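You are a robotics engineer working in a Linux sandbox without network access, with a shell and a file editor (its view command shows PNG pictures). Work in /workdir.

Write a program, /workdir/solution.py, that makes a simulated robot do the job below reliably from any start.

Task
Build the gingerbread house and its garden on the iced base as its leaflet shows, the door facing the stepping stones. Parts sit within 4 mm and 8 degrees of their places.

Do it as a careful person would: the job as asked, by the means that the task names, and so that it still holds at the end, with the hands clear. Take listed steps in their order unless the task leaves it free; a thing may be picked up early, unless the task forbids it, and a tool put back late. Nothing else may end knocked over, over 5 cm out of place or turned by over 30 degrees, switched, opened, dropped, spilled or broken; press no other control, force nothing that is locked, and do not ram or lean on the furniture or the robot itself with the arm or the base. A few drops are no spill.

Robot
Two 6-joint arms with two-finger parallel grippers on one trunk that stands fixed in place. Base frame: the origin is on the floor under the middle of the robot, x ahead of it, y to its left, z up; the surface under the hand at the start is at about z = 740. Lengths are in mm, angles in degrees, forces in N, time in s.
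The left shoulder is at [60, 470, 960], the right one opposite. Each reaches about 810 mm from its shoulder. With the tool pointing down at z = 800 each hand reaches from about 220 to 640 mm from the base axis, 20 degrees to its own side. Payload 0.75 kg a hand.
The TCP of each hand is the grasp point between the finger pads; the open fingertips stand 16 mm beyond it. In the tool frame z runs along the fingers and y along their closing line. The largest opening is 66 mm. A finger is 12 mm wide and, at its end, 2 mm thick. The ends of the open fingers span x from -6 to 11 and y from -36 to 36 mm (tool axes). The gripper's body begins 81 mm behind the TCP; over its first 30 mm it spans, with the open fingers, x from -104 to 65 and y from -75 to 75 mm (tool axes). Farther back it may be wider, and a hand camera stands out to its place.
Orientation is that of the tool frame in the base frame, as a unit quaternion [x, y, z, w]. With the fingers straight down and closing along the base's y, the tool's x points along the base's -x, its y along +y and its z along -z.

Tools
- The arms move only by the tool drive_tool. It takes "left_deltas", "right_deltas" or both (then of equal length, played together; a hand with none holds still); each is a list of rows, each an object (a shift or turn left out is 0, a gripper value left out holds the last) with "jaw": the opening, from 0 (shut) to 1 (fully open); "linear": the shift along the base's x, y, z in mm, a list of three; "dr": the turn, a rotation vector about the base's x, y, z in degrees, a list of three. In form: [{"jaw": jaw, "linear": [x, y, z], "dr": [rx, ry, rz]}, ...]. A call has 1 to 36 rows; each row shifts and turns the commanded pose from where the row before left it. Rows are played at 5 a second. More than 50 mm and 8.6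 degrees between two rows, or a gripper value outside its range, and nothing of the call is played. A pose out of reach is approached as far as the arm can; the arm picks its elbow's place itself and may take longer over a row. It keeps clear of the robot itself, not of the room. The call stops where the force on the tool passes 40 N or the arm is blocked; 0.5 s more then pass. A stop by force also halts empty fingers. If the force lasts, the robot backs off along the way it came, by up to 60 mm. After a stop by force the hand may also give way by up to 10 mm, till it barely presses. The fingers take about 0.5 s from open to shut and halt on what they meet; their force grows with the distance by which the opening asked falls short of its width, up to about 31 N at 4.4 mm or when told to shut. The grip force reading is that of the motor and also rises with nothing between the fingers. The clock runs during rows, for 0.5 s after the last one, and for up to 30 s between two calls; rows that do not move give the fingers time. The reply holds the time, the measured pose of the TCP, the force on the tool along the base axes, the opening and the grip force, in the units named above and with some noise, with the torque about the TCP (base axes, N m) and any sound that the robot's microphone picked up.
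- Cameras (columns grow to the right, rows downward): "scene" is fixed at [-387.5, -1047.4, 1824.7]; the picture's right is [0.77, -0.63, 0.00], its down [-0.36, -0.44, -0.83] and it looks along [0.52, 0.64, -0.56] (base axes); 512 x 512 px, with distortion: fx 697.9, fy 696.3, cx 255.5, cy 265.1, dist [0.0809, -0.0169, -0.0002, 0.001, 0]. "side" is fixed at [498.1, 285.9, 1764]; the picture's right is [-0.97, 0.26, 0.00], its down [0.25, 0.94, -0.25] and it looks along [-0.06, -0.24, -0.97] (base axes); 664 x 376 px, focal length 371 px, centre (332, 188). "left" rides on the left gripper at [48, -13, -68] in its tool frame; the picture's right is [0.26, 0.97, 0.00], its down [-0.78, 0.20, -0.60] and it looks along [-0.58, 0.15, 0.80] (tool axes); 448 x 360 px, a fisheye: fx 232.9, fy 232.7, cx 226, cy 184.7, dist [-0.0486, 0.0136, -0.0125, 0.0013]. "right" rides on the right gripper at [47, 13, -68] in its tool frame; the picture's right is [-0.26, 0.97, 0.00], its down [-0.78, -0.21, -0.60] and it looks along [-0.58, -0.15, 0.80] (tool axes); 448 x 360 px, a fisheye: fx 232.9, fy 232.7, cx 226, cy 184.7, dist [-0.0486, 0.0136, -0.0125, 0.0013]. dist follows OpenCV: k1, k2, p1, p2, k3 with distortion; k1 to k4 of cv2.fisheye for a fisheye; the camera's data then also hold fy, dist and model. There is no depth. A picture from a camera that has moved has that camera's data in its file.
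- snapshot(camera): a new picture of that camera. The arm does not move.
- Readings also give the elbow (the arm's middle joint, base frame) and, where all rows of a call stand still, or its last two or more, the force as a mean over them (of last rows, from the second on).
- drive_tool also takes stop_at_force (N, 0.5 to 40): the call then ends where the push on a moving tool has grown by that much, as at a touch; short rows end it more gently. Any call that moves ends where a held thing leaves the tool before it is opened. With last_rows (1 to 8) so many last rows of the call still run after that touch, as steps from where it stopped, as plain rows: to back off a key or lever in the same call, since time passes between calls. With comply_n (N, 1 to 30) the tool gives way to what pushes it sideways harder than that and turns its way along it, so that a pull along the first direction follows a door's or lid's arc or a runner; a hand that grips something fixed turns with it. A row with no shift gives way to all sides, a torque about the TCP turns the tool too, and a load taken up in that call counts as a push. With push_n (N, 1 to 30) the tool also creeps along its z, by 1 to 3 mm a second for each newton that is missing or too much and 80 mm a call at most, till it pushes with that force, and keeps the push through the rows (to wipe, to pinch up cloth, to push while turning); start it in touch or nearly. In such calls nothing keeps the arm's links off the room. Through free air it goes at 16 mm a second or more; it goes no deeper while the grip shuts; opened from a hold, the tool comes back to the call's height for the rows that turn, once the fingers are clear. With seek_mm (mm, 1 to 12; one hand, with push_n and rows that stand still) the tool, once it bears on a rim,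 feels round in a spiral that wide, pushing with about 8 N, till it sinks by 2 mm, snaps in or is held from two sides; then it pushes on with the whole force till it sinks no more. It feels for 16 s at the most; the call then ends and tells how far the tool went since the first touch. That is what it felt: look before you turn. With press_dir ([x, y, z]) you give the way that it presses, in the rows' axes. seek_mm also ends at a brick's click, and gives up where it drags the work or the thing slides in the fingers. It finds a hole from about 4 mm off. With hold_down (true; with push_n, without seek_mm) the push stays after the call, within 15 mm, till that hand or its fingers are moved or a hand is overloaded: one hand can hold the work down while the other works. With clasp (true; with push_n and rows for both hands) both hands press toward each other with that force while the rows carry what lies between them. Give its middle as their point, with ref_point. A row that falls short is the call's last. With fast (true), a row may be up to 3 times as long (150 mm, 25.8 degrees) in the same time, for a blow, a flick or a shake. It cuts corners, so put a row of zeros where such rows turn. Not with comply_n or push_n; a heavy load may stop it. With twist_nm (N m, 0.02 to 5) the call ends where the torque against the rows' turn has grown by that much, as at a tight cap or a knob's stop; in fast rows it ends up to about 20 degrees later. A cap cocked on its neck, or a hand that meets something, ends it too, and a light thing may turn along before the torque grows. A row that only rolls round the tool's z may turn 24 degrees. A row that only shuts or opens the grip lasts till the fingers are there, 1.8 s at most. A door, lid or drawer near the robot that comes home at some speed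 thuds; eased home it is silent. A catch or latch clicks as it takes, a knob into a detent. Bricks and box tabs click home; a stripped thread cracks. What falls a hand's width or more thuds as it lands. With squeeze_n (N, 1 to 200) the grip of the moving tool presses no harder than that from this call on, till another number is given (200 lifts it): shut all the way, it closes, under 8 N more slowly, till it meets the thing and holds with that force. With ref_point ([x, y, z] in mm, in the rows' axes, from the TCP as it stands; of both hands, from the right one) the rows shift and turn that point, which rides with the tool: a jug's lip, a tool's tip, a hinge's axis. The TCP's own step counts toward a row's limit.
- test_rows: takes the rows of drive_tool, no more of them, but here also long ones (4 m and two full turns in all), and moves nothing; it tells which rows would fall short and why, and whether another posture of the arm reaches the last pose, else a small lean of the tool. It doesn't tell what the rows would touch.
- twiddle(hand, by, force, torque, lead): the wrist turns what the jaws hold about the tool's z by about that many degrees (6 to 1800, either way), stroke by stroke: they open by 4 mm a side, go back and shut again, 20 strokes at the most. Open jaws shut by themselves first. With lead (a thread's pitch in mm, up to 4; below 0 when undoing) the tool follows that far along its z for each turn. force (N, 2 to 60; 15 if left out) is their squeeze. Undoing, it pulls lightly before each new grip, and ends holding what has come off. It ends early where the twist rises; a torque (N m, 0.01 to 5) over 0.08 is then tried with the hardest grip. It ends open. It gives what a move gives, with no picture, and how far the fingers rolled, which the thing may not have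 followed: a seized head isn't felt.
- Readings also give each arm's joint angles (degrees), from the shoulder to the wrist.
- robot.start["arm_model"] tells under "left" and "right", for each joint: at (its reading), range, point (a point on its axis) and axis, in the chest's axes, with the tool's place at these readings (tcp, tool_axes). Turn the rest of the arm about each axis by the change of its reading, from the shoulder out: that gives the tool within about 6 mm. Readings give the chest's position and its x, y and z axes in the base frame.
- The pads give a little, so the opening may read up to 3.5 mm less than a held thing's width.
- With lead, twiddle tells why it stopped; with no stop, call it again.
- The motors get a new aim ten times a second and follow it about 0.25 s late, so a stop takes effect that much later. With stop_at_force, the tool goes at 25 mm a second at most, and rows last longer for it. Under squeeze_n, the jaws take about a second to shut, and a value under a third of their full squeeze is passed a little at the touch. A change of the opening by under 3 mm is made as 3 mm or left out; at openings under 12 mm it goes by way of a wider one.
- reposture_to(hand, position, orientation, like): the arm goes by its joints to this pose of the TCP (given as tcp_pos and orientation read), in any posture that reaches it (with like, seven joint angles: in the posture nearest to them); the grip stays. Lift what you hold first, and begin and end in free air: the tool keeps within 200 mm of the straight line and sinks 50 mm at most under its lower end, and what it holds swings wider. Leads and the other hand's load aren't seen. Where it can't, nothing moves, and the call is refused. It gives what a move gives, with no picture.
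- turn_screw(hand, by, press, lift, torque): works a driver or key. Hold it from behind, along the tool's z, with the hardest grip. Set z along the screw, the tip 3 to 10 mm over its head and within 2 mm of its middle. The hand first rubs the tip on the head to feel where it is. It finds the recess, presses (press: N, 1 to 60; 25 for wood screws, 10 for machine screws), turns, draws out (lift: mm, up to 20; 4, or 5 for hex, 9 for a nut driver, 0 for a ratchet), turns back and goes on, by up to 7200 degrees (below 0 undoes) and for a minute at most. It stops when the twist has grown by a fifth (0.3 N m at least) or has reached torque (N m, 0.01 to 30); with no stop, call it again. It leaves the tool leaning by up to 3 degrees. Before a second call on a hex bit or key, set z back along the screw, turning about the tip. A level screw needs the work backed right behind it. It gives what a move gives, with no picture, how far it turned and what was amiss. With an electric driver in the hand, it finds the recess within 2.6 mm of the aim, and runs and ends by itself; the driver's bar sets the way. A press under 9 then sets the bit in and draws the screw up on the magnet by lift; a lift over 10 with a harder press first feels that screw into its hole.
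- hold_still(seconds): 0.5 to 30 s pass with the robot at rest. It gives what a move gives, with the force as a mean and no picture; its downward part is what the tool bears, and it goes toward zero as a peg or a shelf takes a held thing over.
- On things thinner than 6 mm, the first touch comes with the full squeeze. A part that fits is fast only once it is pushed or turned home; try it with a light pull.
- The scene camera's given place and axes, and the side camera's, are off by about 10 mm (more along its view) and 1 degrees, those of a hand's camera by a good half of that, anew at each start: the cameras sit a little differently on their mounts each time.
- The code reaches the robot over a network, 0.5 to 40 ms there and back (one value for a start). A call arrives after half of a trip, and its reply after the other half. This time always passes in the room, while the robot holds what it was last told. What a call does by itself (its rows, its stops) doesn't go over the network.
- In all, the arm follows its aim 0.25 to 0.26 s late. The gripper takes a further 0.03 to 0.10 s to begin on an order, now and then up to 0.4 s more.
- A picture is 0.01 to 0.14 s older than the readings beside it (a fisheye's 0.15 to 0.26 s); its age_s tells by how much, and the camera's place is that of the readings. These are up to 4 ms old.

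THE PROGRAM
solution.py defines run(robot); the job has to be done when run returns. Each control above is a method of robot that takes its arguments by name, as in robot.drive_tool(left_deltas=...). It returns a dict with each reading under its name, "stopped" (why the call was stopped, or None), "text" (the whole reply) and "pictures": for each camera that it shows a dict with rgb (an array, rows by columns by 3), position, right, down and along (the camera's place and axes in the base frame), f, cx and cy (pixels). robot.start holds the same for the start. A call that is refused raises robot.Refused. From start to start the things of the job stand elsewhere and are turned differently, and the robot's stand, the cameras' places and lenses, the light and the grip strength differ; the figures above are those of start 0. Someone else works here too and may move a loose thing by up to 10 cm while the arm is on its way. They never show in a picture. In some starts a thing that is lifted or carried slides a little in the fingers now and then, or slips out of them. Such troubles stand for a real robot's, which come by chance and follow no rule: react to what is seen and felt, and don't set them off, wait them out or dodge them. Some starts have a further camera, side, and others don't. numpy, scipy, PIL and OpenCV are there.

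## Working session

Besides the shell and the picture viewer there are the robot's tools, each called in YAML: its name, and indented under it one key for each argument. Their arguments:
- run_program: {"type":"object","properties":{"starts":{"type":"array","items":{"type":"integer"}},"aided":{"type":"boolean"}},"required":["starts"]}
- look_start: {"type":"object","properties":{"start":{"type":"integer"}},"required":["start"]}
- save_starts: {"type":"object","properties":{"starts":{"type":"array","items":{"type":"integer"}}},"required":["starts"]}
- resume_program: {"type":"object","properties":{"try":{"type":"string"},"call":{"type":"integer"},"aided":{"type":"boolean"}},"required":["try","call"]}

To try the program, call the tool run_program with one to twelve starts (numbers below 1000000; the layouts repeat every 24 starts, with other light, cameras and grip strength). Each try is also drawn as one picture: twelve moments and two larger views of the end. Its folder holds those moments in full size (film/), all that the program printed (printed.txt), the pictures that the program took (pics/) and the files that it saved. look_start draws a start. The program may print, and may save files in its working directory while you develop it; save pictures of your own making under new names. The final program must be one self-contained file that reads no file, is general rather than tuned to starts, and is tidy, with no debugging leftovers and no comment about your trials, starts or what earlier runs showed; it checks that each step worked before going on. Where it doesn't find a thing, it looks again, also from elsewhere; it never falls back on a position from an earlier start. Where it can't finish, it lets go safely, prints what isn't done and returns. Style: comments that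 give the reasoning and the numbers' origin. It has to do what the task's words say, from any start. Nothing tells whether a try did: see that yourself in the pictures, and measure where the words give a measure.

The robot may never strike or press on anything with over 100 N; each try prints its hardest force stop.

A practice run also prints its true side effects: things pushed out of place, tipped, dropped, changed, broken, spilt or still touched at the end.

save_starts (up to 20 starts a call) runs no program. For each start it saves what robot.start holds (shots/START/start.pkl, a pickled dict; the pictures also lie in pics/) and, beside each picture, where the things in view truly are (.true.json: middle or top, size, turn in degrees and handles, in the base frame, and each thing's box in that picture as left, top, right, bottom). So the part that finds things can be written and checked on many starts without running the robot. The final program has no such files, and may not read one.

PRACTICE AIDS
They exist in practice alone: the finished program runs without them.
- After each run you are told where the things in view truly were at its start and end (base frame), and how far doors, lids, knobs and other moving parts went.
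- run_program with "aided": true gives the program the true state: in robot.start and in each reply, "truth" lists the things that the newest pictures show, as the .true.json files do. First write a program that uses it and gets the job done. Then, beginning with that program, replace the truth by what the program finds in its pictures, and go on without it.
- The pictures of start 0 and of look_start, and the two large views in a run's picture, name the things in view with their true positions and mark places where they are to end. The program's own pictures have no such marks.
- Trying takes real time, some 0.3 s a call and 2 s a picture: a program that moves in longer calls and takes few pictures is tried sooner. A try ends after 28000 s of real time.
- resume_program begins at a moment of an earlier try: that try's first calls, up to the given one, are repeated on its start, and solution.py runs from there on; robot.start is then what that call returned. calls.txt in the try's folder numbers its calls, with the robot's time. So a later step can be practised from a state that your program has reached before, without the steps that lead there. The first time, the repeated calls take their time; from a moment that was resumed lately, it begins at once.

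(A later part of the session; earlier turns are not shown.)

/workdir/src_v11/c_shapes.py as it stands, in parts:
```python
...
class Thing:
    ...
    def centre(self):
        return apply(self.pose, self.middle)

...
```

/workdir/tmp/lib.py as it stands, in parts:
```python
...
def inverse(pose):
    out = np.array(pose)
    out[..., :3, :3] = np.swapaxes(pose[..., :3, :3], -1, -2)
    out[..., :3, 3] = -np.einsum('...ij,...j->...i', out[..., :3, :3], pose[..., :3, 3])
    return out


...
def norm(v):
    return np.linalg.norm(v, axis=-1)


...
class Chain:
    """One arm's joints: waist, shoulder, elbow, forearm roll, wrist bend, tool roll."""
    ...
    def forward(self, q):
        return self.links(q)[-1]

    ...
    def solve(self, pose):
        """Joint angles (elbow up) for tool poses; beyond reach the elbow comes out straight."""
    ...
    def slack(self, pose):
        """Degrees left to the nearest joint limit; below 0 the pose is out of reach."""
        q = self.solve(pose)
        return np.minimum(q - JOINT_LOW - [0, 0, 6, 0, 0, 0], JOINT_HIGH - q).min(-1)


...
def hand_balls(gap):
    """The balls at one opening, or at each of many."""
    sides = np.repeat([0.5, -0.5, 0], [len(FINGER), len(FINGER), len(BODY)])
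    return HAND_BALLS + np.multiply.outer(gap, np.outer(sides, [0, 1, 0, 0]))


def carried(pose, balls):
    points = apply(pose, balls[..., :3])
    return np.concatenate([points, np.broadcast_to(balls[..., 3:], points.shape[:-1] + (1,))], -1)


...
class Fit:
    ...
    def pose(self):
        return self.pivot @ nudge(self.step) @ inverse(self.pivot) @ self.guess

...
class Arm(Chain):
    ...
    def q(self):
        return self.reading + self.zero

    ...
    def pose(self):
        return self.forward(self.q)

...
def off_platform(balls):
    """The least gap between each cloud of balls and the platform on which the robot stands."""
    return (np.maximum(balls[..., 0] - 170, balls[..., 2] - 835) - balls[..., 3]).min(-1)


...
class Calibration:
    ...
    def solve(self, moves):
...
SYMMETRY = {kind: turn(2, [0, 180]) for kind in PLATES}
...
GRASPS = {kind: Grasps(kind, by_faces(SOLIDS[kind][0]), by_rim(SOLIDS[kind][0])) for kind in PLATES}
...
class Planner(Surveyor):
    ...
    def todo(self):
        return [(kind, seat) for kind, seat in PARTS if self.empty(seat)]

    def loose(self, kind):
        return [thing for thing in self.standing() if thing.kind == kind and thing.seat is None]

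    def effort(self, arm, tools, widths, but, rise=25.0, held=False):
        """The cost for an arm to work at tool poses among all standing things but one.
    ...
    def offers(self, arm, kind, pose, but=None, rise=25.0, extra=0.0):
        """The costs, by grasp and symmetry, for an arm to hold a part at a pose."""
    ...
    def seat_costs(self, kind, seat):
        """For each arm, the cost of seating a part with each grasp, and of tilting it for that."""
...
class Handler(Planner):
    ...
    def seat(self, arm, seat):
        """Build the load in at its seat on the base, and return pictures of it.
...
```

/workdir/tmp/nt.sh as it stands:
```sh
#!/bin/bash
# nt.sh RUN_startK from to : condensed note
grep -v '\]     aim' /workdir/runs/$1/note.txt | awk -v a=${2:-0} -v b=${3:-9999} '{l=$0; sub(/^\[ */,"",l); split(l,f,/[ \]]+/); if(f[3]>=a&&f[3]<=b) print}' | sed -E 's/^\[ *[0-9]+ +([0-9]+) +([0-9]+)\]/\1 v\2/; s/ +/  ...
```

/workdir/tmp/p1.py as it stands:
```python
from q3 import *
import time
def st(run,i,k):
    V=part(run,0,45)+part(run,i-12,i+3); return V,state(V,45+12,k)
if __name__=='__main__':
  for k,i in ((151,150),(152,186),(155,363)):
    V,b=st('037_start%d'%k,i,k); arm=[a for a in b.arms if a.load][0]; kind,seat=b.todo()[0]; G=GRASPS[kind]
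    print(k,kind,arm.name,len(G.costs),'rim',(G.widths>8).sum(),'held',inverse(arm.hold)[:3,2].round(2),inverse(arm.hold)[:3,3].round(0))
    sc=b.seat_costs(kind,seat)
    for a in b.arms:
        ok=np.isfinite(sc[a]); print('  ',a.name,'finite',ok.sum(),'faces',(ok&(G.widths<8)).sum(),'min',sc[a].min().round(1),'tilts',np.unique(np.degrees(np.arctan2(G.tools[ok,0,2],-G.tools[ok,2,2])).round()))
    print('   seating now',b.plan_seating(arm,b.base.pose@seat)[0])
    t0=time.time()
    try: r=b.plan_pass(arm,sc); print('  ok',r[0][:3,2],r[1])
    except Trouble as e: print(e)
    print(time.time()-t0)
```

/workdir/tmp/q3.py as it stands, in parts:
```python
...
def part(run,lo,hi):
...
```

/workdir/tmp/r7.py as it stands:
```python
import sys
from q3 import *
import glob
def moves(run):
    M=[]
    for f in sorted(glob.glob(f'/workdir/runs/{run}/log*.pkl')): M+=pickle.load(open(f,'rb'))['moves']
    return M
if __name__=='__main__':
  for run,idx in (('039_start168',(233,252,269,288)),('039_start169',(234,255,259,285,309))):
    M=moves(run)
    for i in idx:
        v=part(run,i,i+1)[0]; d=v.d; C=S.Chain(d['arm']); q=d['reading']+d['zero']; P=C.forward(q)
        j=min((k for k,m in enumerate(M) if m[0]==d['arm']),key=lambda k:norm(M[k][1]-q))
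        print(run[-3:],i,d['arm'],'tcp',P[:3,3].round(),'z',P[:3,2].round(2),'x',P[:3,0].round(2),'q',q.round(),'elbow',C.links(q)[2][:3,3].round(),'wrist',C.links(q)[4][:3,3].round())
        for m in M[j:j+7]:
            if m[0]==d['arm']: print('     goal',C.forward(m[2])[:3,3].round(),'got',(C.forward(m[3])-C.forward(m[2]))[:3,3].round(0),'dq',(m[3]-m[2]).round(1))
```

```bash
cd /workdir/tmp; cat > r16.py <<'E'
from r7 import *
for a in sys.argv[1:]:
    k,idx=a.split(':'); run=glob.glob('../runs/*_start'+k)[-1][8:]; M=moves(run)
    for i in map(int,idx.split(',')):
        v=part(run,i-1,i)[0]; d=v.d; C=S.Chain(d['arm']); q=d['reading']+d['zero']; P=C.forward(q)
        j=min((k for k,m in enumerate(M) if m[0]==d['arm']),key=lambda k:norm(M[k][1]-q))
        print(k,i,d['arm'],'tcp',P[:3,3].round(),'z',P[:3,2].round(2),'y',P[:3,1].round(2),'q',q.round())
        for m in M[j:j+9]:
            G=C.forward(m[2]) if m[0]==d['arm'] else S.Chain(m[0]).forward(m[2]); H=S.Chain(m[0]).forward(m[3])
            print('    ',m[0][0],'goal',G[:3,3].round(),'got(tool)',(inverse(G)@H)[:3,3].round(1),'dq',(m[3]-m[2]).round(1),'plat %.0f'%S.off_platform(S.carried(G,S.hand_balls(30))))
E
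python3 r16.py 175:118,304,323 179:312,340 180:252; cat sp.py
```

```text
175 118 right tcp [ 669. -272.  801.] z [ 0.6   0.14 -0.79] y [-0.23  0.97  0.  ] q [ 19.  48.  74. -10.  21.  13.]
     r goal [ 674. -272.  799.] got(tool) [2.3 1.4 0.3] dq [ 0.1  0.   0.1  0.8  0.3 -0.9] plat 353
     r goal [ 681. -270.  790.] got(tool) [ 1.5 -0.6  0.4] dq [-0.1  0.1 -0.1  0.4  0.4 -0.6] plat 360
     r goal [ 687. -268.  782.] got(tool) [ 0.1 -0.3  0.5] dq [-0.   0.1 -0.3 -0.   0.3  0.2] plat 366
     r goal [ 696. -266.  771.] got(tool) [-0.6 -0.5 -0.5] dq [-0.  -0.1 -0.  -0.3  0.1  0.1] plat 375
     r goal [ 671. -273.  804.] got(tool) [ 1.3 -0.   2. ] dq [-0.   0.3 -0.   0.2 -0.3 -0.3] plat 350
     r goal [ 300. -300. 1000.] got(tool) [-0.4  0.3 -3.8] dq [ 0.1 -0.5 -0.2 -0.   0.   0.1] plat 149
     l goal [ 300.  300. 1000.] got(tool) [ 0.7  0.5 -1.5] dq [-0.1 -0.4  0.1  0.1 -0.  -0.4] plat 149
     r goal [481. -44. 943.] got(tool) [ 0.4 -1.1  0.4] dq [ 0.1 -0.1  0.3 -0.1  0.1  0. ] plat 263
     r goal [278.  -2. 945.] got(tool) [-3.   1.   2.2] dq [-0.1  0.8 -0.8 -0.2  0.4 -0.2] plat 96
175 304 right tcp [505.  -4. 919.] z [ 0.17  0.92 -0.35] y [-0.58  0.38  0.72] q [ 34.  41.  80.  94.  42. -65.]
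     r goal [520.  23. 937.] got(tool) [ 0.5 -0.1 -0.1] dq [ 0.  -0.  -0.  -0.8 -0.1  0.5] plat 239
     r goal [528.  40. 927.] got(tool) [ 0.1 -0.4 -0.1] dq [-0.   0.  -0.1 -0.7  0.   0.4] plat 247
     r goal [532.  48. 922.] got(tool) [ 0.5 -0.1 -0.4] dq [-0.  -0.1  0.1 -0.2 -0.   0. ] plat 251
     r goal [536.  57. 917.] got(tool) [ 1.   1.  -0.5] dq [ 0.  -0.1  0.3 -0.3  0.1  0.2] plat 256
     r goal [542.  68. 910.] got(tool) [ 1.2 -3.  -1.1] dq [-0.2 -0.1  0.  -0.3 -0.  -0.1] plat 261
     r goal [542.  68. 910.] got(tool) [ 1.5 -2.6 -1.2] dq [-0.3 -0.1  0.  -0.3  0.2  0.1] plat 261
     r goal [542.  68. 910.] got(tool) [ 2.7 -1.   0.5] dq [-0.1  0.2 -0.  -0.  -0.   0. ] plat 261
     r goal [542.  68. 910.] got(tool) [ 2.3 -0.7  0.5] dq [-0.2  0.2  0.1  0.8 -0.  -1.3] plat 261
     r goal [525.  35. 930.] got(tool) [3.  2.2 2.3] dq [ 0.   0.4  0.   1.1  0.1 -0.9] plat 245
175 323 right tcp [436.  33. 918.] z [ 0.74  0.43 -0.52] y [-0.6   0.77 -0.22] q [ 61.  34.  87. -81.  27.  83.]
     r goal [461.  32. 924.] got(tool) [-0.5  0.2  0. ] dq [-0.   0.1 -0.3  0.5  0.1 -0.1] plat 135
     r goal [479.  37. 914.] got(tool) [ 1.8 -0.2 -0.9] dq [ 0.1 -0.1  0.3  0.2  0.1 -0.1] plat 142
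     r goal [488.  40. 908.] got(tool) [ 1.1 -0.3  0.2] dq [ 0.   0.1 -0.2  0.6  0.2 -0.6] plat 137
     r goal [497.  42. 903.] got(tool) [-0.3  1.  -0.5] dq [ 0.1 -0.  -0.   0.  -0.1  0. ] plat 131
     r goal [509.  46. 896.] got(tool) [ 2.7  4.4 -2.3] dq [ 0.4 -0.1  0.1  0.4 -0.3 -0.5] plat 142
     r goal [509.  46. 896.] got(tool) [ 1.5  4.2 -2.4] dq [ 0.5  0.  -0.  -0.3  0.1  0.1] plat 142
     r goal [509.  46. 896.] got(tool) [ 1.7  2.5 -1.5] dq [ 0.3 -0.   0.1 -0.1 -0.  -0.5] plat 142
     r goal [509.  46. 896.] got(tool) [ 1.4  2.4 -1.4] dq [ 0.2 -0.   0.1 -0.1 -0.1 -0.5] plat 142
     r goal [474.  36. 917.] got(tool) [ 2.9 -2.3  3.7] dq [-0.3  0.4  0.  -0.2 -0.2  0.6] plat 137
179 312 left tcp [356. 213. 803.] z [-0.84  0.17 -0.51] y [-0.2  -0.98 -0.  ] q [  32.   60.   60.   20.  116. -160.]
     l goal [352. 213. 804.] got(tool) [2.5 0.2 3.4] dq [ 0.1  0.3  0.3  0.1 -0.5 -0.1] plat 164
     l goal [352. 213. 804.] got(tool) [ 0.8 -0.5  1.3] dq [-0.   0.1  0.2 -0.1 -0.2 -0.1] plat 164
     l goal [342. 215. 799.] got(tool) [ 1.9 -0.6  1.1] dq [-0.1  0.3 -0.  -0.1 -0.2  0.1] plat 155
     l goal [333. 217. 793.] got(tool) [0.3 0.1 0.5] dq [ 0.   0.1  0.   0.  -0.   0. ] plat 145
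     l goal [321. 219. 786.] got(tool) [-0.1 -1.3 -3.2] dq [-0.3 -0.3 -0.1 -0.  -0.1 -0. ] plat 133
     l goal [321. 219. 786.] got(tool) [-1.3 -1.7 -3.3] dq [-0.3 -0.3 -0.2 -0.   0.3  0.1] plat 133
     l goal [321. 219. 786.] got(tool) [ 0.9 -1.1 -1.1] dq [-0.2  0.  -0.1 -0.  -0.1  0.1] plat 133
     l goal [321. 219. 786.] got(tool) [ 0.6 -1.  -1. ] dq [-0.2  0.  -0.1 -0.1 -0.  -0.2] plat 133
     l goal [357. 212. 807.] got(tool) [-0.6  0.9 -0.1] dq [ 0.1 -0.1 -0.   0.1 -0.  -0.1] plat 169
179 340 left tcp [353. 235. 802.] z [-0.78  0.14 -0.61] y [ 0.21  0.98 -0.04] q [ 30.  52.  73.  16. 105.  14.]
     l goal [350. 235. 802.] got(tool) [-1.4 -0.2  2.1] dq [ 0.1  0.3  0.  -0.1 -0.2 -0. ] plat 159
     l goal [341. 237. 795.] got(tool) [-0.  -0.2  0.7] dq [ 0.1 -0.   0.1 -0.  -0.1 -0.1] plat 151
     l goal [333. 238. 789.] got(tool) [-0.2 -0.5 -0.7] dq [ 0.  -0.1 -0.   0.  -0.1  0.1] plat 142
     l goal [322. 240. 780.] got(tool) [-0.6  1.2 -3.9] dq [-0.5 -0.3 -0.2  0.1 -0.1  0.3] plat 131
     l goal [322. 240. 780.] got(tool) [-0.9  2.1 -2.3] dq [-0.3 -0.1 -0.2 -0.3 -0.   0.3] plat 131
     l goal [322. 240. 780.] got(tool) [-1.3  1.6 -0.4] dq [-0.3  0.2 -0.2 -0.1  0.1  0. ] plat 131
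     l goal [322. 240. 780.] got(tool) [-0.7  0.4 -0.4] dq [-0.   0.1 -0.2 -0.2  0.1  0.1] plat 131
     l goal [354. 234. 806.] got(tool) [-0.6 -0.8 -0.3] dq [ 0.1  0.4 -0.6 -0.1  0.5 -0. ] plat 164
     l goal [ 300.  300. 1000.] got(tool) [ 1.4 -1.3 -0.5] dq [ 0.2 -0.2  0.1  0.   0.3 -0.3] plat 149
180 252 left tcp [249. 164. 794.] z [-0.04  0.59 -0.81] y [ 0.93 -0.27 -0.24] q [ 65.  40.  90. -12.  84. -40.]
     l goal [249. 166. 788.] got(tool) [-0.5 -0.1 -0.2] dq [ 0.   0.1 -0.1  0.1  0.1 -0.2] plat 23
     l goal [249. 173. 779.] got(tool) [-0.9  0.4  0.7] dq [-0.1  0.1 -0.1  0.3 -0.1 -0. ] plat 14
     l goal [249. 180. 770.] got(tool) [ 0.9 -0.2  0. ] dq [-0.1 -0.2  0.2  0.  -0.1  0.2] plat 7
     l goal [248. 188. 759.] got(tool) [ 0.6  0.7 -8.6] dq [ 0.1 -0.5 -1.   0.3  1.3 -0.2] plat 6
     l goal [248. 188. 759.] got(tool) [ 0.6  0.6 -8.5] dq [ 0.1 -0.5 -1.   0.3  1.3 -0.2] plat 6
     l goal [248. 188. 759.] got(tool) [ 0.6  0.6 -8.3] dq [ 0.1 -0.5 -1.   0.3  1.3 -0.2] plat 6
     l goal [248. 188. 759.] got(tool) [ 0.7  0.6 -8.1] dq [ 0.1 -0.5 -1.   0.2  1.3 -0.1] plat 6
     l goal [249. 163. 793.] got(tool) [ 0.6 -0.  -2.8] dq [ 0.1  0.3 -0.9 -0.   1.2  0.1] plat 23
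     l goal [ 300.  300. 1000.] got(tool) [1.6 0.9 2.1] dq [-0.2 -0.3  0.7 -0.  -0.5 -0.1] plat 149
"sp.py RUN x,y,z zoom i j k...: crops about a point, with the believed things drawn in (zoom<0: bare)"
from q3 import *
import sys
run=sys.argv[1]; P=np.array(eval(sys.argv[2]),float); z=float(sys.argv[3]); ims=[]
for i in map(int,sys.argv[4:]):
    v=part(run,i,i+1)[0]; im=overlay(v,abs(z),kinds=['x'] if z<0 else None)
    ims.append(label(crop(v,im,P,abs(z),200),'%d %s'%(i,v.d['arm'])))
sheet(ims,min(len(ims),4 if len(ims)>6 or len(ims)==4 else 3))
```

```bash
cd /workdir/tmp; W=130 bash nt.sh 042_start179 385 420 | grep -v "confirm\|verify\|sight_base" | head -24; grep -n "fence" ../src/c_shapes.py; python3 sp.py 042_start179 309,221,765 3 310 311 338 339 360 361; cat > r17.py <<'E'
from p1 import *
for run,i,k in (('042_start179',309,179),('042_start175',299,175)):
    V,b=st(run,i,k); kind,seat=b.todo()[0]; G=GRASPS[kind]; sc=b.seat_costs(kind,seat); rim=G.widths>8
    print(k,kind,(b.base.pose@seat)[:3,3].round(),np.unique(G.widths.round()),rim.sum(),len(rim))
    for a in b.arms:
        ok=np.isfinite(sc[a]); print('  ',a.name,'faces',(ok&~rim).sum(),sc[a][~rim].min().round(1),'rim',(ok&rim).sum(),sc[a][rim].min().round(1))
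        for t in b.loose(kind):
            o=b.offers(a,kind,t.pose,t).min(1); print('      pick',t.centre.round(),o[~rim].min().round(1),o[rim].min().round(1),'direct',(o+sc[a])[~rim].min().round(1),(o+sc[a])[rim].min().round(1))
        for r in np.argsort(sc[a])[:4]:
            T=b.base.pose@seat@SYMMETRY[kind]@G.tools[r]; e=b.effort(a,T,G.widths[r],None); T=T[e.argmin()]
            print('      ',sc[a][r].round(1),G.widths[r].round(),'g',G.costs[r].round(1),'slack',a.slack(T).round(),'plat',S.off_platform(S.carried(a.forward(a.solve(T)-a.zero),S.hand_balls(36))).round(),S.off_platform(S.carried(a.forward(a.solve(T)-a.zero),S.hand_balls(12))).round(),T[:3,2].round(2))
E
python3 r17.py
```

```text
2513 v385 review done
2537 v389 take_stock missing []
2545 v390 inspect fence [291 227 762]m0.38 n89 [-1 -0.9 0.5 2.3 -0.1 -0.6]
2550 v391 pregrasp m0.39 n89 [-0.8 -0.2 0.5 -1.3 0 0.3]
2562 v391 closed 10.5/11 force 21.5 [0.6 0.3 -0.7 -0.1 0 0]
2565 v392 gauge v1 UNSEEN try0 m0.00 n92 [3.9 0.5 5.6 -0.2 -4.5 1.8] 
2565 v392 pick True fence [289 228 786] left tilt 52 gap 10.5 slack 22
2587 v394 gauge v2 UNSEEN try0 m0.00 n165 [4.1 0.8 4.2 -0.4 -3 1.8] 
2594 v394 pregrasp m0.00 n165 [-6.9 0.5 1 0.4 8.2 2]
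2604 v394 closed 5.1/6 force 21.7 [-2.4 0.2 3 -0.1 0.2 -0.1]
2609 v394 hand_over [308 -208 939]
2620 v395 gauge v1 try0 m0.63 n79 [4.3 0.1 0.2 2.9 1.7 1.1] 
2633 v397 gauge v2 try0 m0.63 n144 [0.2 0.3 -2.7 1.4 -3 0.4] 
2633 v397 lower fence right tilt 9 slack 14
2640 v399 gauge v2 try0 m0.60 n117 [0 0.2 0.8 0.4 0.8 0.5] AT [2.1 0.3 9.8 1 -8.6 0.1]
2647 v401 gauge v2 try0 m0.60 n112 [0.1 0.2 0.5 0.4 0.3 0.5] AT [-1.3 -0 4.2 0 0.1 -0]
2651 v403 gauge v2 try0 m0.78 n75 [-0.1 0 0.3 0.5 0.6 0.8] AT [-0.3 0.4 0.2 -0.2 0.6 -0.2]
2674 v407 inspect fence [323 358 761]m0.42 n93 [-1.7 -1.7 -1.2 6.7 -0.6 -0.8]
2682 v408 pick False fence [323 358 761] left tilt 50 gap 32.0 slack 6
2693 v410 inspect fence [322 360 764]m0.57 n145 [-0 -0.1 -0 -0.1 0 0.1]
2699 v411 pregrasp m0.58 n37 [-5.1 0.8 1.4 -4.1 -0.5 0.3]
2708 v411 closed 5.1/6 force 22.2 [-0.1 0.1 0.2 -0.1 0.1 0]
2711 v412 gauge v1 try0 m0.60 n30 [-2.3 0.3 2.4 0.2 -0.4 0.1] 
2711 v412 pick True fence [323 361 786] left tilt 49 gap 5.1 slack 15
59:    'fence': [Solid([(25, 0), (25, 32), (19.35, 38), (13.7, 32), (13.7, 21), (5.65, 21),
77:PLATES = ('wall', 'window gable', 'door gable', 'footed tree', 'pointed tree', 'fence')
80:# The base: x toward the trees, -y toward the fences. Its slots (x, y, size in x and y) and holes
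103:    [('fence', flat(x, -81, 0, SUNK)) for x in (-95, 30, 92)],
179 fence [409. -69. 749.] [ 6. 11. 50. 52.] 344 890
   left faces 0 inf rim 0 inf
      pick [336. 351. 763.] 2.0 inf direct inf inf
      pick [310. 223. 763.] 1.3 inf direct inf inf
       inf 6.0 g 0.6 slack -17.0 plat 126.0 128.0 [-0.85 -0.15 -0.5 ]
       inf 6.0 g 0.6 slack -17.0 plat 128.0 130.0 [-0.85 -0.15 -0.5 ]
       inf 6.0 g 0.6 slack -15.0 plat 139.0 141.0 [-0.75 -0.13 -0.64]
       inf 6.0 g 0.6 slack -14.0 plat 142.0 144.0 [-0.75 -0.13 -0.64]
   right faces 29 4.4 rim 0 inf
      pick [336. 351. 763.] inf inf direct inf inf
      pick [310. 223. 763.] inf inf direct inf inf
       4.4 6.0 g 1.3 slack 21.0 plat 174.0 174.0 [ 0.  0. -1.]
       4.4 6.0 g 1.3 slack 21.0 plat 174.0 174.0 [-0. -0. -1.]
       5.0 6.0 g 2.6 slack 24.0 plat 179.0 179.0 [ 0.17  0.03 -0.98]
       5.1 6.0 g 2.6 slack 24.0 plat 125.0 125.0 [ 0.17  0.03 -0.98]
175 fence [425. -65. 749.] [ 6. 11. 50. 52.] 344 890
   left faces 0 inf rim 0 inf
      pick [354. 206. 763.] 1.2 26.7 direct inf inf
      pick [337. 337. 763.] 1.8 inf direct inf inf
       inf 6.0 g 0.6 slack -17.0 plat 157.0 162.0 [-0.81 -0.31 -0.5 ]
       inf 6.0 g 0.6 slack -17.0 plat 159.0 164.0 [-0.81 -0.31 -0.5 ]
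       inf 6.0 g 0.6 slack -15.0 plat 169.0 173.0 [-0.72 -0.27 -0.64]
       inf 6.0 g 0.6 slack -15.0 plat 171.0 175.0 [-0.72 -0.27 -0.64]
   right faces 27 4.8 rim 20 22.5
      pick [354. 206. 763.] inf inf direct inf inf
      pick [337. 337. 763.] inf inf direct inf inf
       4.8 6.0 g 1.3 slack 18.0 plat 192.0 192.0 [ 0.  0. -1.]
       4.8 6.0 g 1.3 slack 18.0 plat 192.0 192.0 [-0. -0. -1.]
       5.3 6.0 g 2.6 slack 21.0 plat 196.0 196.0 [ 0.16  0.06 -0.98]
       5.7 6.0 g 2.6 slack 19.0 plat 145.0 145.0 [ 0.16  0.06 -0.98]
```

View /workdir/tmp/a.png

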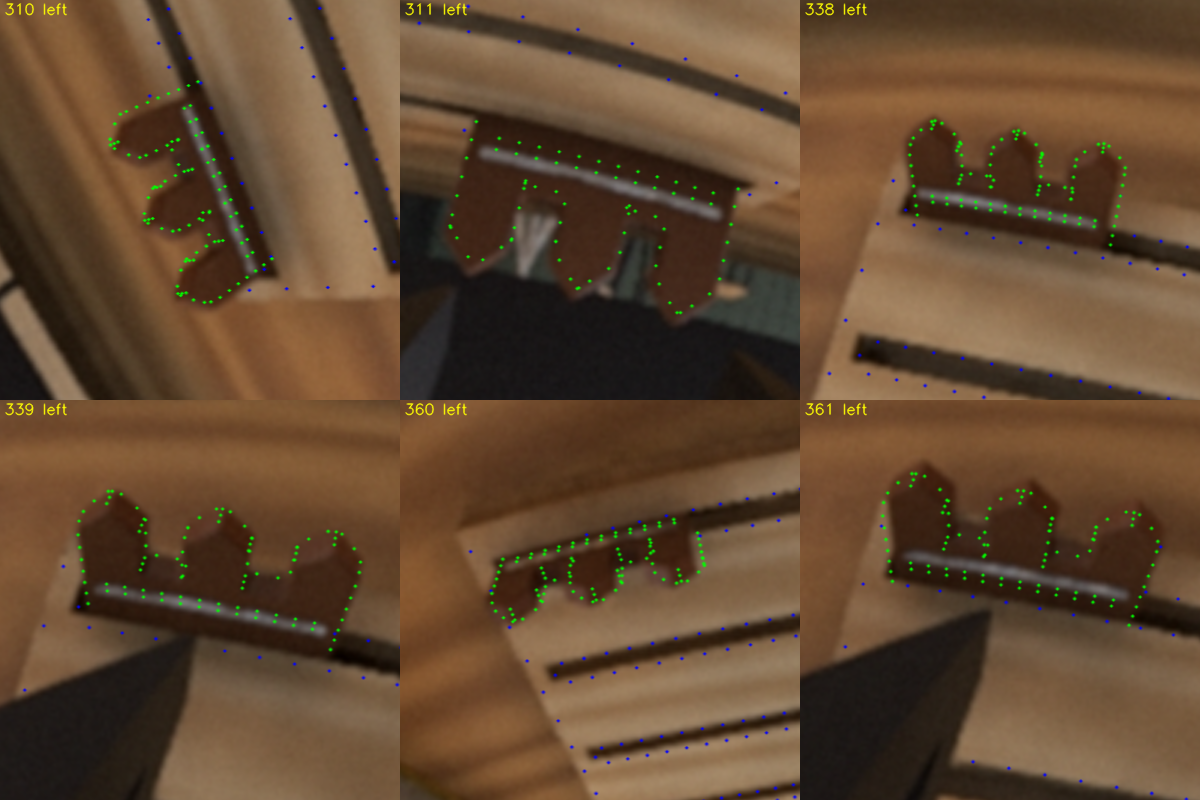

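```bash
cd /workdir/tmp; ls ../runs/042_start180 | head -20; awk '{print}' ../runs/042_start180/calls.txt | grep -n "" | awk -F: '$1>1' | grep -E " (249[0-9]|250[0-6])(\.[0-9]+)? " | cut -c1-220 | head -30; tail -n 3 ../runs/042_start180/calls.txt | cut -c1-200; W=150 bash nt.sh 042_start193 105 114 | grep -v confirm | head; W=150 bash nt.sh 042_start193 226 236 | grep -v "confirm\|sight" | head
```

```text
calls.txt
film
film.png
log_0000.pkl
log_0067.pkl
log_0129.pkl
log_0190.pkl
log_0252.pkl
log_0313.pkl
log_0374.pkl
note.txt
pics
printed.txt
solution.py
1688:1688 2491.0 s drive_tool
1689:1689 2491.7 s drive_tool
1690:1690 2491.8 s snapshot
1691:1691 2494.0 s drive_tool
1692:1692 2495.1 s drive_tool
1693:1693 2497.7 s drive_tool
1694:1694 2498.4 s drive_tool
1695:1695 2499.2 s drive_tool
1696:1696 2499.9 s drive_tool
1697:1697 2500.6 s drive_tool
1698:1698 2501.6 s drive_tool
1699:1699 2502.4 s reposture_to
1700:1700 2503.1 s reposture_to
1701:1701 2505.6 s drive_tool
1702:1702 2506.4 s reposture_to
1760 2600.5 s drive_tool
1761 2601.3 s reposture_to
1762 2607.2 s drive_tool
674 v106 gauge v2 try0 m0.64 n161 [0.1 0.4 -0.2 -0.1 -0 -0.1] AT [-0.3 0.7 0.6 -0.1 0.1 0.2]
681 v108 verify SEATED door gable [409 61 803]m0.72 n224 [-0 0 0.2 -0.2 -0.1 0]
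686 v109 inspect roof [223 -212 757]m0.94 n234 [-1.1 -1.3 -1.5 0.1 -0.3 -0.1]
691 v110 pregrasp m0.89 n210 [1.3 -0.1 -0.1 -0 -0.3 -0]
701 v110 closed 17.4/19 force 5.2 [-0.3 0.3 0.4 0 0 0.1]
704 v111 gauge v1 try0 m0.66 n136 [0.1 -1.5 -0.6 -1.8 -0.4 -0.5] 
704 v111 pick True roof [225 -213 779] right tilt 21 gap 17.3 slack 45
718 v111 STOP stopped in row 29 (right hand): the held thing left the tool; the commanded pose is now the measured one
719 v111 step TROUBLE the right hand has lost its load [('step', 2962), ('build_in', 2921), ('seat', 2605), ('travel', 1290), ('follow', 1091), ('play
1366 v226 gauge v2 try0 m0.74 n122 [-0.1 -0.3 0.4 0.4 -0.1 0.4] 
1366 v226 lower stem right tilt 25 slack 16
1373 v228 gauge v2 try0 m0.67 n103 [-0.9 -0.2 -0.4 1 6.8 0.3] AT [0.9 -0.4 8.2 -1.3 -6.4 0.5]
1378 v230 gauge v2 try0 m0.85 n118 [-0.8 -0.2 0.5 1.7 3.4 0.4] 
1388 v231 gauge v1 try0 m0.67 n56 [0.7 -0.2 -0.7 1.7 -1.3 0.6] 
1398 v231 put_down [385 -189 740]
1407 v233 inspect TROUBLE the stem is no longer where it was [('inspect', 2810)]
```

```bash
cd /workdir/tmp; W=150 bash nt.sh 042_start193 290 420 | grep -v "confirm\|sight\|verify SEATED\|follow" | head -90
```

```text
1881 v291 gauge v2 try0 m0.87 n21 [-0.2 1.2 -0.8 0 -0 0] sc [0.48 0.47] turn 0 TIP [-0.1 0.3 6.6] lean 0
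1885 v293 gauge v2 try0 m0.76 n22 [-0.2 0.6 -0.3 0 -0 0] sc [0.42 0.55] turn 2 TIP [-1.3 -0.9 -2.8] lean 2
1918 v296 inspect lollipop [374 -119 747]m0.97 n81 [0.3 -1.4 -0 2.4 -1.8 -0.4]
1940 v297 pregrasp m0.90 n80 [0.8 1.3 -0 -1.3 0.1 0.1]
1950 v297 closed 20.3/23 force 4.3 [-0 0.5 -0.3 -0 0.1 -0.2]
1954 v298 gauge v1 try0 m1.00 n26 [-0.6 -0.7 0.9 -0 0 0] sc [0.54] turn 1 
1954 v298 pick True lollipop [374 -119 767] right tilt 2 gap 20.3 slack 29
1981 v299 gauge v1 try0 m0.96 n27 [0.1 0.1 -0.2 -0 -0 0] sc [0.54] turn 0 
1990 v299 put_down [328 -95 751]
1996 v300 inspect lollipop [334 -114 748]m1.00 n79 [-0.5 -0.7 0 -0.6 -2.6 -1]
2020 v301 pregrasp m0.93 n89 [0.2 -1.6 -0 1.7 0.9 0.1]
2030 v301 closed 20.3/23 force 6.3 [-0.9 -0.1 -0.8 0 -0.1 0.2]
2033 v302 gauge v1 try0 m0.97 n29 [0.6 0.4 1.1 -0 0 0] sc [0.63] turn 0 
2033 v302 pick True lollipop [332 -114 767] left tilt 28 gap 20.3 slack 19
2044 v303 gauge v1 try0 m0.94 n31 [-0.7 0.7 1.7 -0 0 -0] sc [0.56] turn 0 
2054 v305 gauge v2 try0 m0.76 n29 [0.3 -0.4 -1.2 0 0 0] sc [0.58 0.24] turn 1 
2054 v305 lower lollipop left tilt 55 slack 36
2062 v307 gauge v2 try0 m0.89 n27 [1.3 0.3 -1.4 -0 -0 -0] sc [0.44 0.44] turn 26 TIP [2.1 -19 12.5] lean 26
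2067 v309 gauge v2 try0 m0.89 n27 [-0.8 0 -0.1 -0 0 0] sc [0.67 0.35] turn 24 
2067 v309 lower lollipop left tilt 56 slack 38
2075 v311 gauge v2 try0 m0.84 n31 [0.8 -0 -0.9 0 -0 -0] sc [0.41 0.35] turn 20 TIP [2.7 -16.8 13.8] lean 20
2080 v313 gauge v2 try0 m0.81 n29 [-0.7 0.3 0.6 0 0 -0] sc [0.61 0.33] turn 21 
2080 v313 lower lollipop left tilt 53 slack 35
2089 v315 gauge v2 try0 m0.89 n31 [1.1 -0.1 -1.7 0 -0 -0] sc [0.48 0.39] turn 22 TIP [2 -17.2 13.2] lean 21
2094 v317 gauge v2 try0 m0.81 n29 [-0.2 0.2 -0.3 0 0 -0] sc [0.65 0.4] turn 20 
2094 v317 lower lollipop left tilt 54 slack 36
2102 v319 gauge v2 try0 m0.88 n31 [0.6 -0.5 -1.4 -0 -0 0] sc [0.35 0.38] turn 20 TIP [2.2 -16.2 13] lean 20
2107 v321 gauge v2 try0 m0.84 n31 [-0.4 -0.7 0.1 -0 0 -0] sc [0.58 0.32] turn 19 
2107 v321 lower lollipop left tilt 53 slack 34
2115 v323 gauge v2 try0 m0.74 n29 [-0.6 0 1.1 -0 -0 0] sc [0.49 0.26] turn 2 TIP [-0.7 1.1 8.3] lean 2
2119 v325 gauge v2 try0 m0.62 n29 [0.1 -0.5 0.5 0 -0 -0] sc [0.44 0.24] turn 2 TIP [-0.2 1.6 4.9] lean 2
2123 v327 gauge v2 try0 m0.65 n26 [-0.2 -0.3 0.2 0 -0 -0] sc [0.27 0.55] turn 20 TIP [2.9 -19.9 1.6] lean 20
2128 v329 gauge v2 try0 m0.52 n31 [0.4 -0.4 -1.4 -0 0 0] sc [0.59 0.34] turn 19 
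2128 v329 lower lollipop left tilt 54 slack 35
2138 v331 gauge v2 try0 m0.42 n31 [0 -0.1 -0.3 -0 -0 0] sc [0.48 0.24] turn 3 TIP [-0.3 1.5 10.6] lean 3
2141 v333 gauge v2 try0 m0.87 n25 [0.6 -0.4 -1.9 -0 -0 0] sc [0.47 0.17] turn 1 TIP [0.3 0.5 6.4] lean 1
2146 v335 gauge v2 try0 m0.72 n23 [-0.6 -0.2 1.3 0 0 -0] sc [0.42 0.45] turn 17 TIP [2 -17.5 0.3] lean 16
2151 v337 gauge v2 try0 m0.72 n32 [-0.9 -1.5 0.3 0 -0 -0] sc [0.6 0.09] turn 26 
2151 v337 lower lollipop left tilt 55 slack 34
2160 v339 gauge v2 try0 m0.84 n25 [-0.1 0.2 -0.3 0 -0 0] sc [0.62 0.16] turn 7 TIP [1.5 -6.3 13.5] lean 7
2165 v341 gauge v2 try0 m0.90 n20 [0.8 0 0.2 -0 0 -0] sc [0.67 0.1] turn 5 
2165 v341 lower lollipop left tilt 65 slack 33
2174 v343 gauge v2 try0 m0.96 n26 [0.3 -0.6 -2.8 -0 -0 0] sc [0.64 0.07] turn 3 TIP [-1.4 3.7 14.6] lean 3
2179 v345 gauge v2 try0 m0.79 n21 [-0.7 0.5 2.8 -0 -0 -0] sc [0.69 0.05] turn 3 
2179 v345 lower lollipop left tilt 54 slack 37
2186 v347 gauge v2 try0 m0.83 n23 [-0.2 0.4 1.4 -0 0 -0] sc [0.52 0.13] turn 17 TIP [3 -15.3 10.7] lean 17
2192 v349 gauge v2 try0 m0.94 n35 [-0 0.1 0.2 -0 -0 -0] sc [0.64 0.18] turn 10 
2192 v349 lower lollipop left tilt 59 slack 36
2200 v351 gauge v2 try0 m0.80 n28 [-0.1 -0.8 -3.6 -0 -0 0] sc [0.59 0.27] turn 5 TIP [-2.2 6.8 13.9] lean 5
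2205 v353 gauge v2 try0 m0.80 n22 [-1.1 0.1 2.2 -0 -0 0] sc [0.65 0.21] turn 2 
2205 v353 lower lollipop left tilt 52 slack 38
2214 v355 gauge v2 try0 m0.83 n23 [-0.6 -0.1 0.7 -0 -0 0] sc [0.55 0.06] turn 4 TIP [1.7 -6.6 10] lean 4
2218 v357 gauge v2 try0 m0.51 n22 [-1.1 0.9 1 -0 -0 -0] sc [0.54 0.16] turn 15 TIP [2 -15.8 7.6] lean 15
2224 v359 gauge v2 try0 m0.90 n31 [0.5 -0.2 -0.9 0 -0 -0] sc [0.64 0.13] turn 9 
2224 v359 lower lollipop left tilt 55 slack 38
2232 v361 gauge v2 try0 m0.93 n29 [0.4 -0.9 -3.5 -0 -0 0] sc [0.58 0.26] turn 5 TIP [-0.2 8 13.9] lean 4
2236 v361 step TROUBLE the lollipop does not go in [('step', 2962), ('build_in', 2921), ('seat', 2634)]
2331 v376 verify UNSEATED roof [352 26 824]m0.91 n470 [0.3 0.2 -0.3 -0.8 1 -0.6]
2380 v383 review done
2380 v383 take_stock missing []
2387 v384 gauge v1 try0 m0.96 n24 [-1.3 0.2 2.2 -0 -0 0] sc [0.64] turn 1 
2397 v384 put_down [305 215 751]
2406 v386 inspect candy stick [410 24 854]m0.66 n272 [0 0 0 0 -0.3 0]
2415 v387 pregrasp m0.70 n137 [1 0.2 0.6 -0 0 -0.1]
2424 v387 closed 8.0/9 force 11.2 [-0.6 -0 -0.4 0.1 -0.2 -0.3]
2428 v388 gauge v1 try0 m0.81 n92 [0.2 0.6 0.5 0.1 -0.5 0.2] 
2428 v388 pick True candy stick [404 36 876] left tilt 32 gap 8.0 slack 34
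2433 v389 gauge v1 try0 m0.84 n91 [-0 0.4 0.1 -0.1 -0.2 0.5] 
2442 v389 put_down [560 136 744]
2450 v390 inspect roof [352 27 824]m0.90 n237 [0.2 1.3 0.4 0.1 0.3 0.1]
2458 v391 pregrasp m0.94 n219 [0.5 -1.8 0.2 -0.2 -0.2 -0]
2469 v391 closed 17.4/19 force 6.7 [-0.1 0.3 0.4 -0.1 -0.1 0.3]
2472 v392 gauge v1 try0 m0.58 n152 [-0.1 -1.3 1.2 0.3 0 -1] 
2472 v392 pick True roof [353 22 842] right tilt 30 gap 17.3 slack 30
2477 v393 gauge v1 try0 m0.58 n155 [-0.5 1 0.1 -0.2 0.2 -0] 
2488 v395 gauge v2 try0 m0.69 n345 [1.5 -0.5 -1.4 -1.2 -0.8 -0.5] 
2488 v395 lower roof right tilt 34 slack 31
2497 v397 gauge v2 try0 m0.65 n339 [-0.3 -0 -0.5 -0.6 -0.6 0.3] AT [-0.2 -1.7 -0.6 -0.3 1 -0.2]
2502 v399 gauge v2 try0 m0.64 n346 [0.3 0.2 -0.3 0 0.1 0.2] 
2502 v399 lower roof right tilt 33 slack 31
2512 v401 gauge v2 try0 m0.69 n335 [-0.3 -0.1 -0.2 -0.4 -0.5 0.5] AT [0.7 -1.8 -0.5 -0.1 0.6 -0.6]
2531 v404 inspect candy stick [560 137 744]m0.81 n139 [0.5 0.9 -0.7 -0.1 -0.5 0.5]
2538 v405 pregrasp m0.67 n140 [1.1 0.6 -0.1 0.1 0.1 -0.2]
2549 v405 closed 8.3/9 force 5.8 [-1 -1.3 -0.2 0.2 -0 0.1]
2552 v406 gauge v1 try0 m0.76 n92 [0.8 0.5 -0.4 -0 -0.6 0.3] 
2552 v406 pick True candy stick [560 137 765] left tilt 20 gap 8.3 slack 19
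2563 v407 gauge v1 try0 m0.62 n89 [0.3 0 -0.1 0.1 0.2 0.2] 
2573 v409 gauge v2 try0 m0.55 n214 [-0.5 0.7 0.1 -0 -0.8 -0.2] 
2573 v409 lower candy stick left tilt 20 slack 32
2583 v411 gauge v2 try0 m0.48 n210 [0.2 0.8 0.1 -0.1 0 -0.2] AT [-0.3 -1.8 -0.1 0.3 0.1 -0.2]
```

```bash
cd /workdir/tmp; python3 sp.py 042_start193 464,97,780 2 303 304 305 306 307 308 309 310; sed -n '/def find_lollipop/,/def hand_over/p' ../src/l_handle.py; sed -n '/^def find_stick/,/^$/p' ../src/*.py | head -60
```

```text
    def find_lollipop(self, arm, views):
        """Its ball rolls any way between the pads. The first view, the hand's own, places the ball;
        it takes a second one to tell how far the stick leans toward that camera.
        """
        if unseen('lollipop', arm.hold):
            return None
        ball = Fit('lollipop', arm.load.pose, views[:1], [1.5, 1, 1.5, 0.01, 0.01, 0.01],
                   self.standing(), moved(arm.pose, (arm.load.pose - arm.pose)[:3, 3]),
                   {'glaze': EDGES['lollipop']['orange']})
        pose, scores = find_stick(views, ball.pose, self.built())
        return pose if ball.match > 0.4 and scores.sum() > 0.13 * len(views) else None

    def hand_over(self, giver, seat_costs):
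def find_stick(views, pose, things):
    """A lollipop's pose from a guess that is good for its ball, and how well each view shows it."""
    random, first = np.random.default_rng(0), -pose[:3, 2]
    ways = unit(first + random.normal(size=(6000, 3)) * np.geomspace(0.05, 2, 6000)[:, None])
    shifts = np.zeros_like(ways)
    for spread in (0.05, 0.025, 0.012, 0.006, 0):
        balls = pose[:3, 3] + shifts
        scores = np.array([stick_scores(view, balls, ways, things) for view in views])
        doubt = 0.006 / len(views) * np.minimum(angle_between(ways, first), 40)
        best = np.argsort(doubt + 0.01 * norm(shifts) ** 2 - scores.sum(0))[:16]
        # The best stay, and others are drawn near them: turned about the ball or about the end.
        picks, changes = np.r_[best, random.choice(best, 500)], random.normal(size=(2, 516, 3))
        about_ball, about_end = changes * spread * (np.arange(516) >= 16)[:, None]
        shifts = shifts[picks] + 15 * about_end
        ways = unit(ways[picks] + about_ball - 0.37 * about_end)
    swing = unit(np.cross(first, ways[0])) * angle_between(first, ways[0])
    return moved(pose, np.r_[shifts[0], swing]), scores[:, best[0]]
```

View /workdir/tmp/a.png

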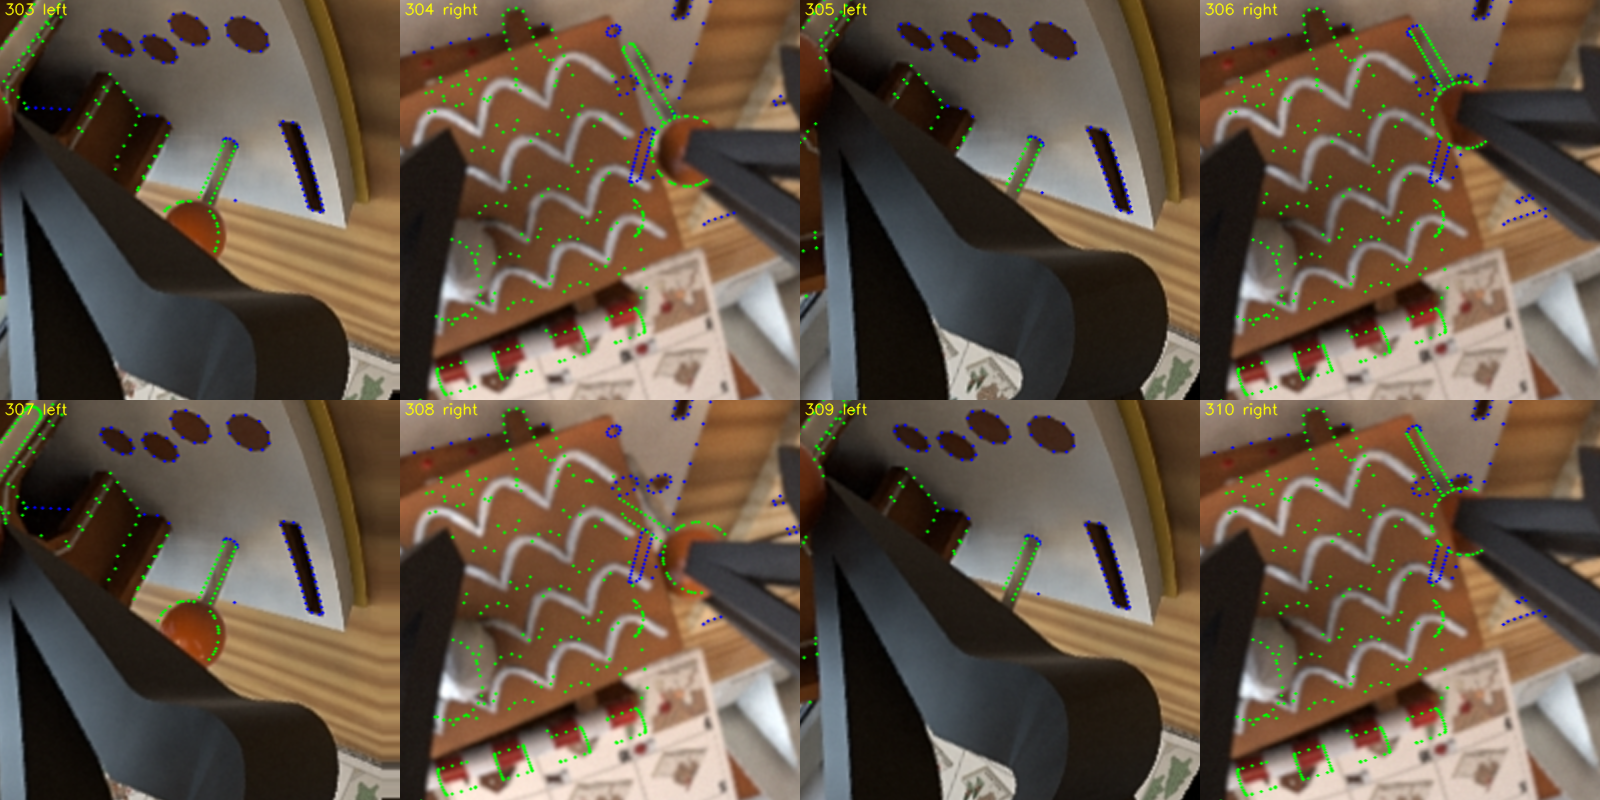

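```bash
cd /workdir; ls; wc -l src/*.py; cat build.py
```

```text
build.py
note.txt
pics
runs
shots
solution.py
src
src_v1
src_v10
src_v11
src_v2
src_v3
src_v4
src_v5
src_v6
src_v7
src_v8
src_v9
start0
tmp
   130 src/a_maths.py
    72 src/b_kin.py
   207 src/c_shapes.py
   161 src/d_edges.py
   386 src/e_vision.py
   177 src/f_arm.py
   220 src/g_bench.py
    58 src/h_calibrate.py
   321 src/i_survey.py
    97 src/j_grasps.py
   479 src/k_plan.py
   393 src/l_handle.py
   305 src/m_build.py
  3006 total
import glob,sys
parts=sorted(glob.glob('/workdir/src/*.py'))
src=''.join(open(p).read() for p in parts)
open('/workdir/tmp/lib.py','w').write(src)
if len(sys.argv)>1:
    extra=''.join(open(f).read() for f in sys.argv[1:] if f!='final')
    open('/workdir/solution.py','w').write(src+extra)
```

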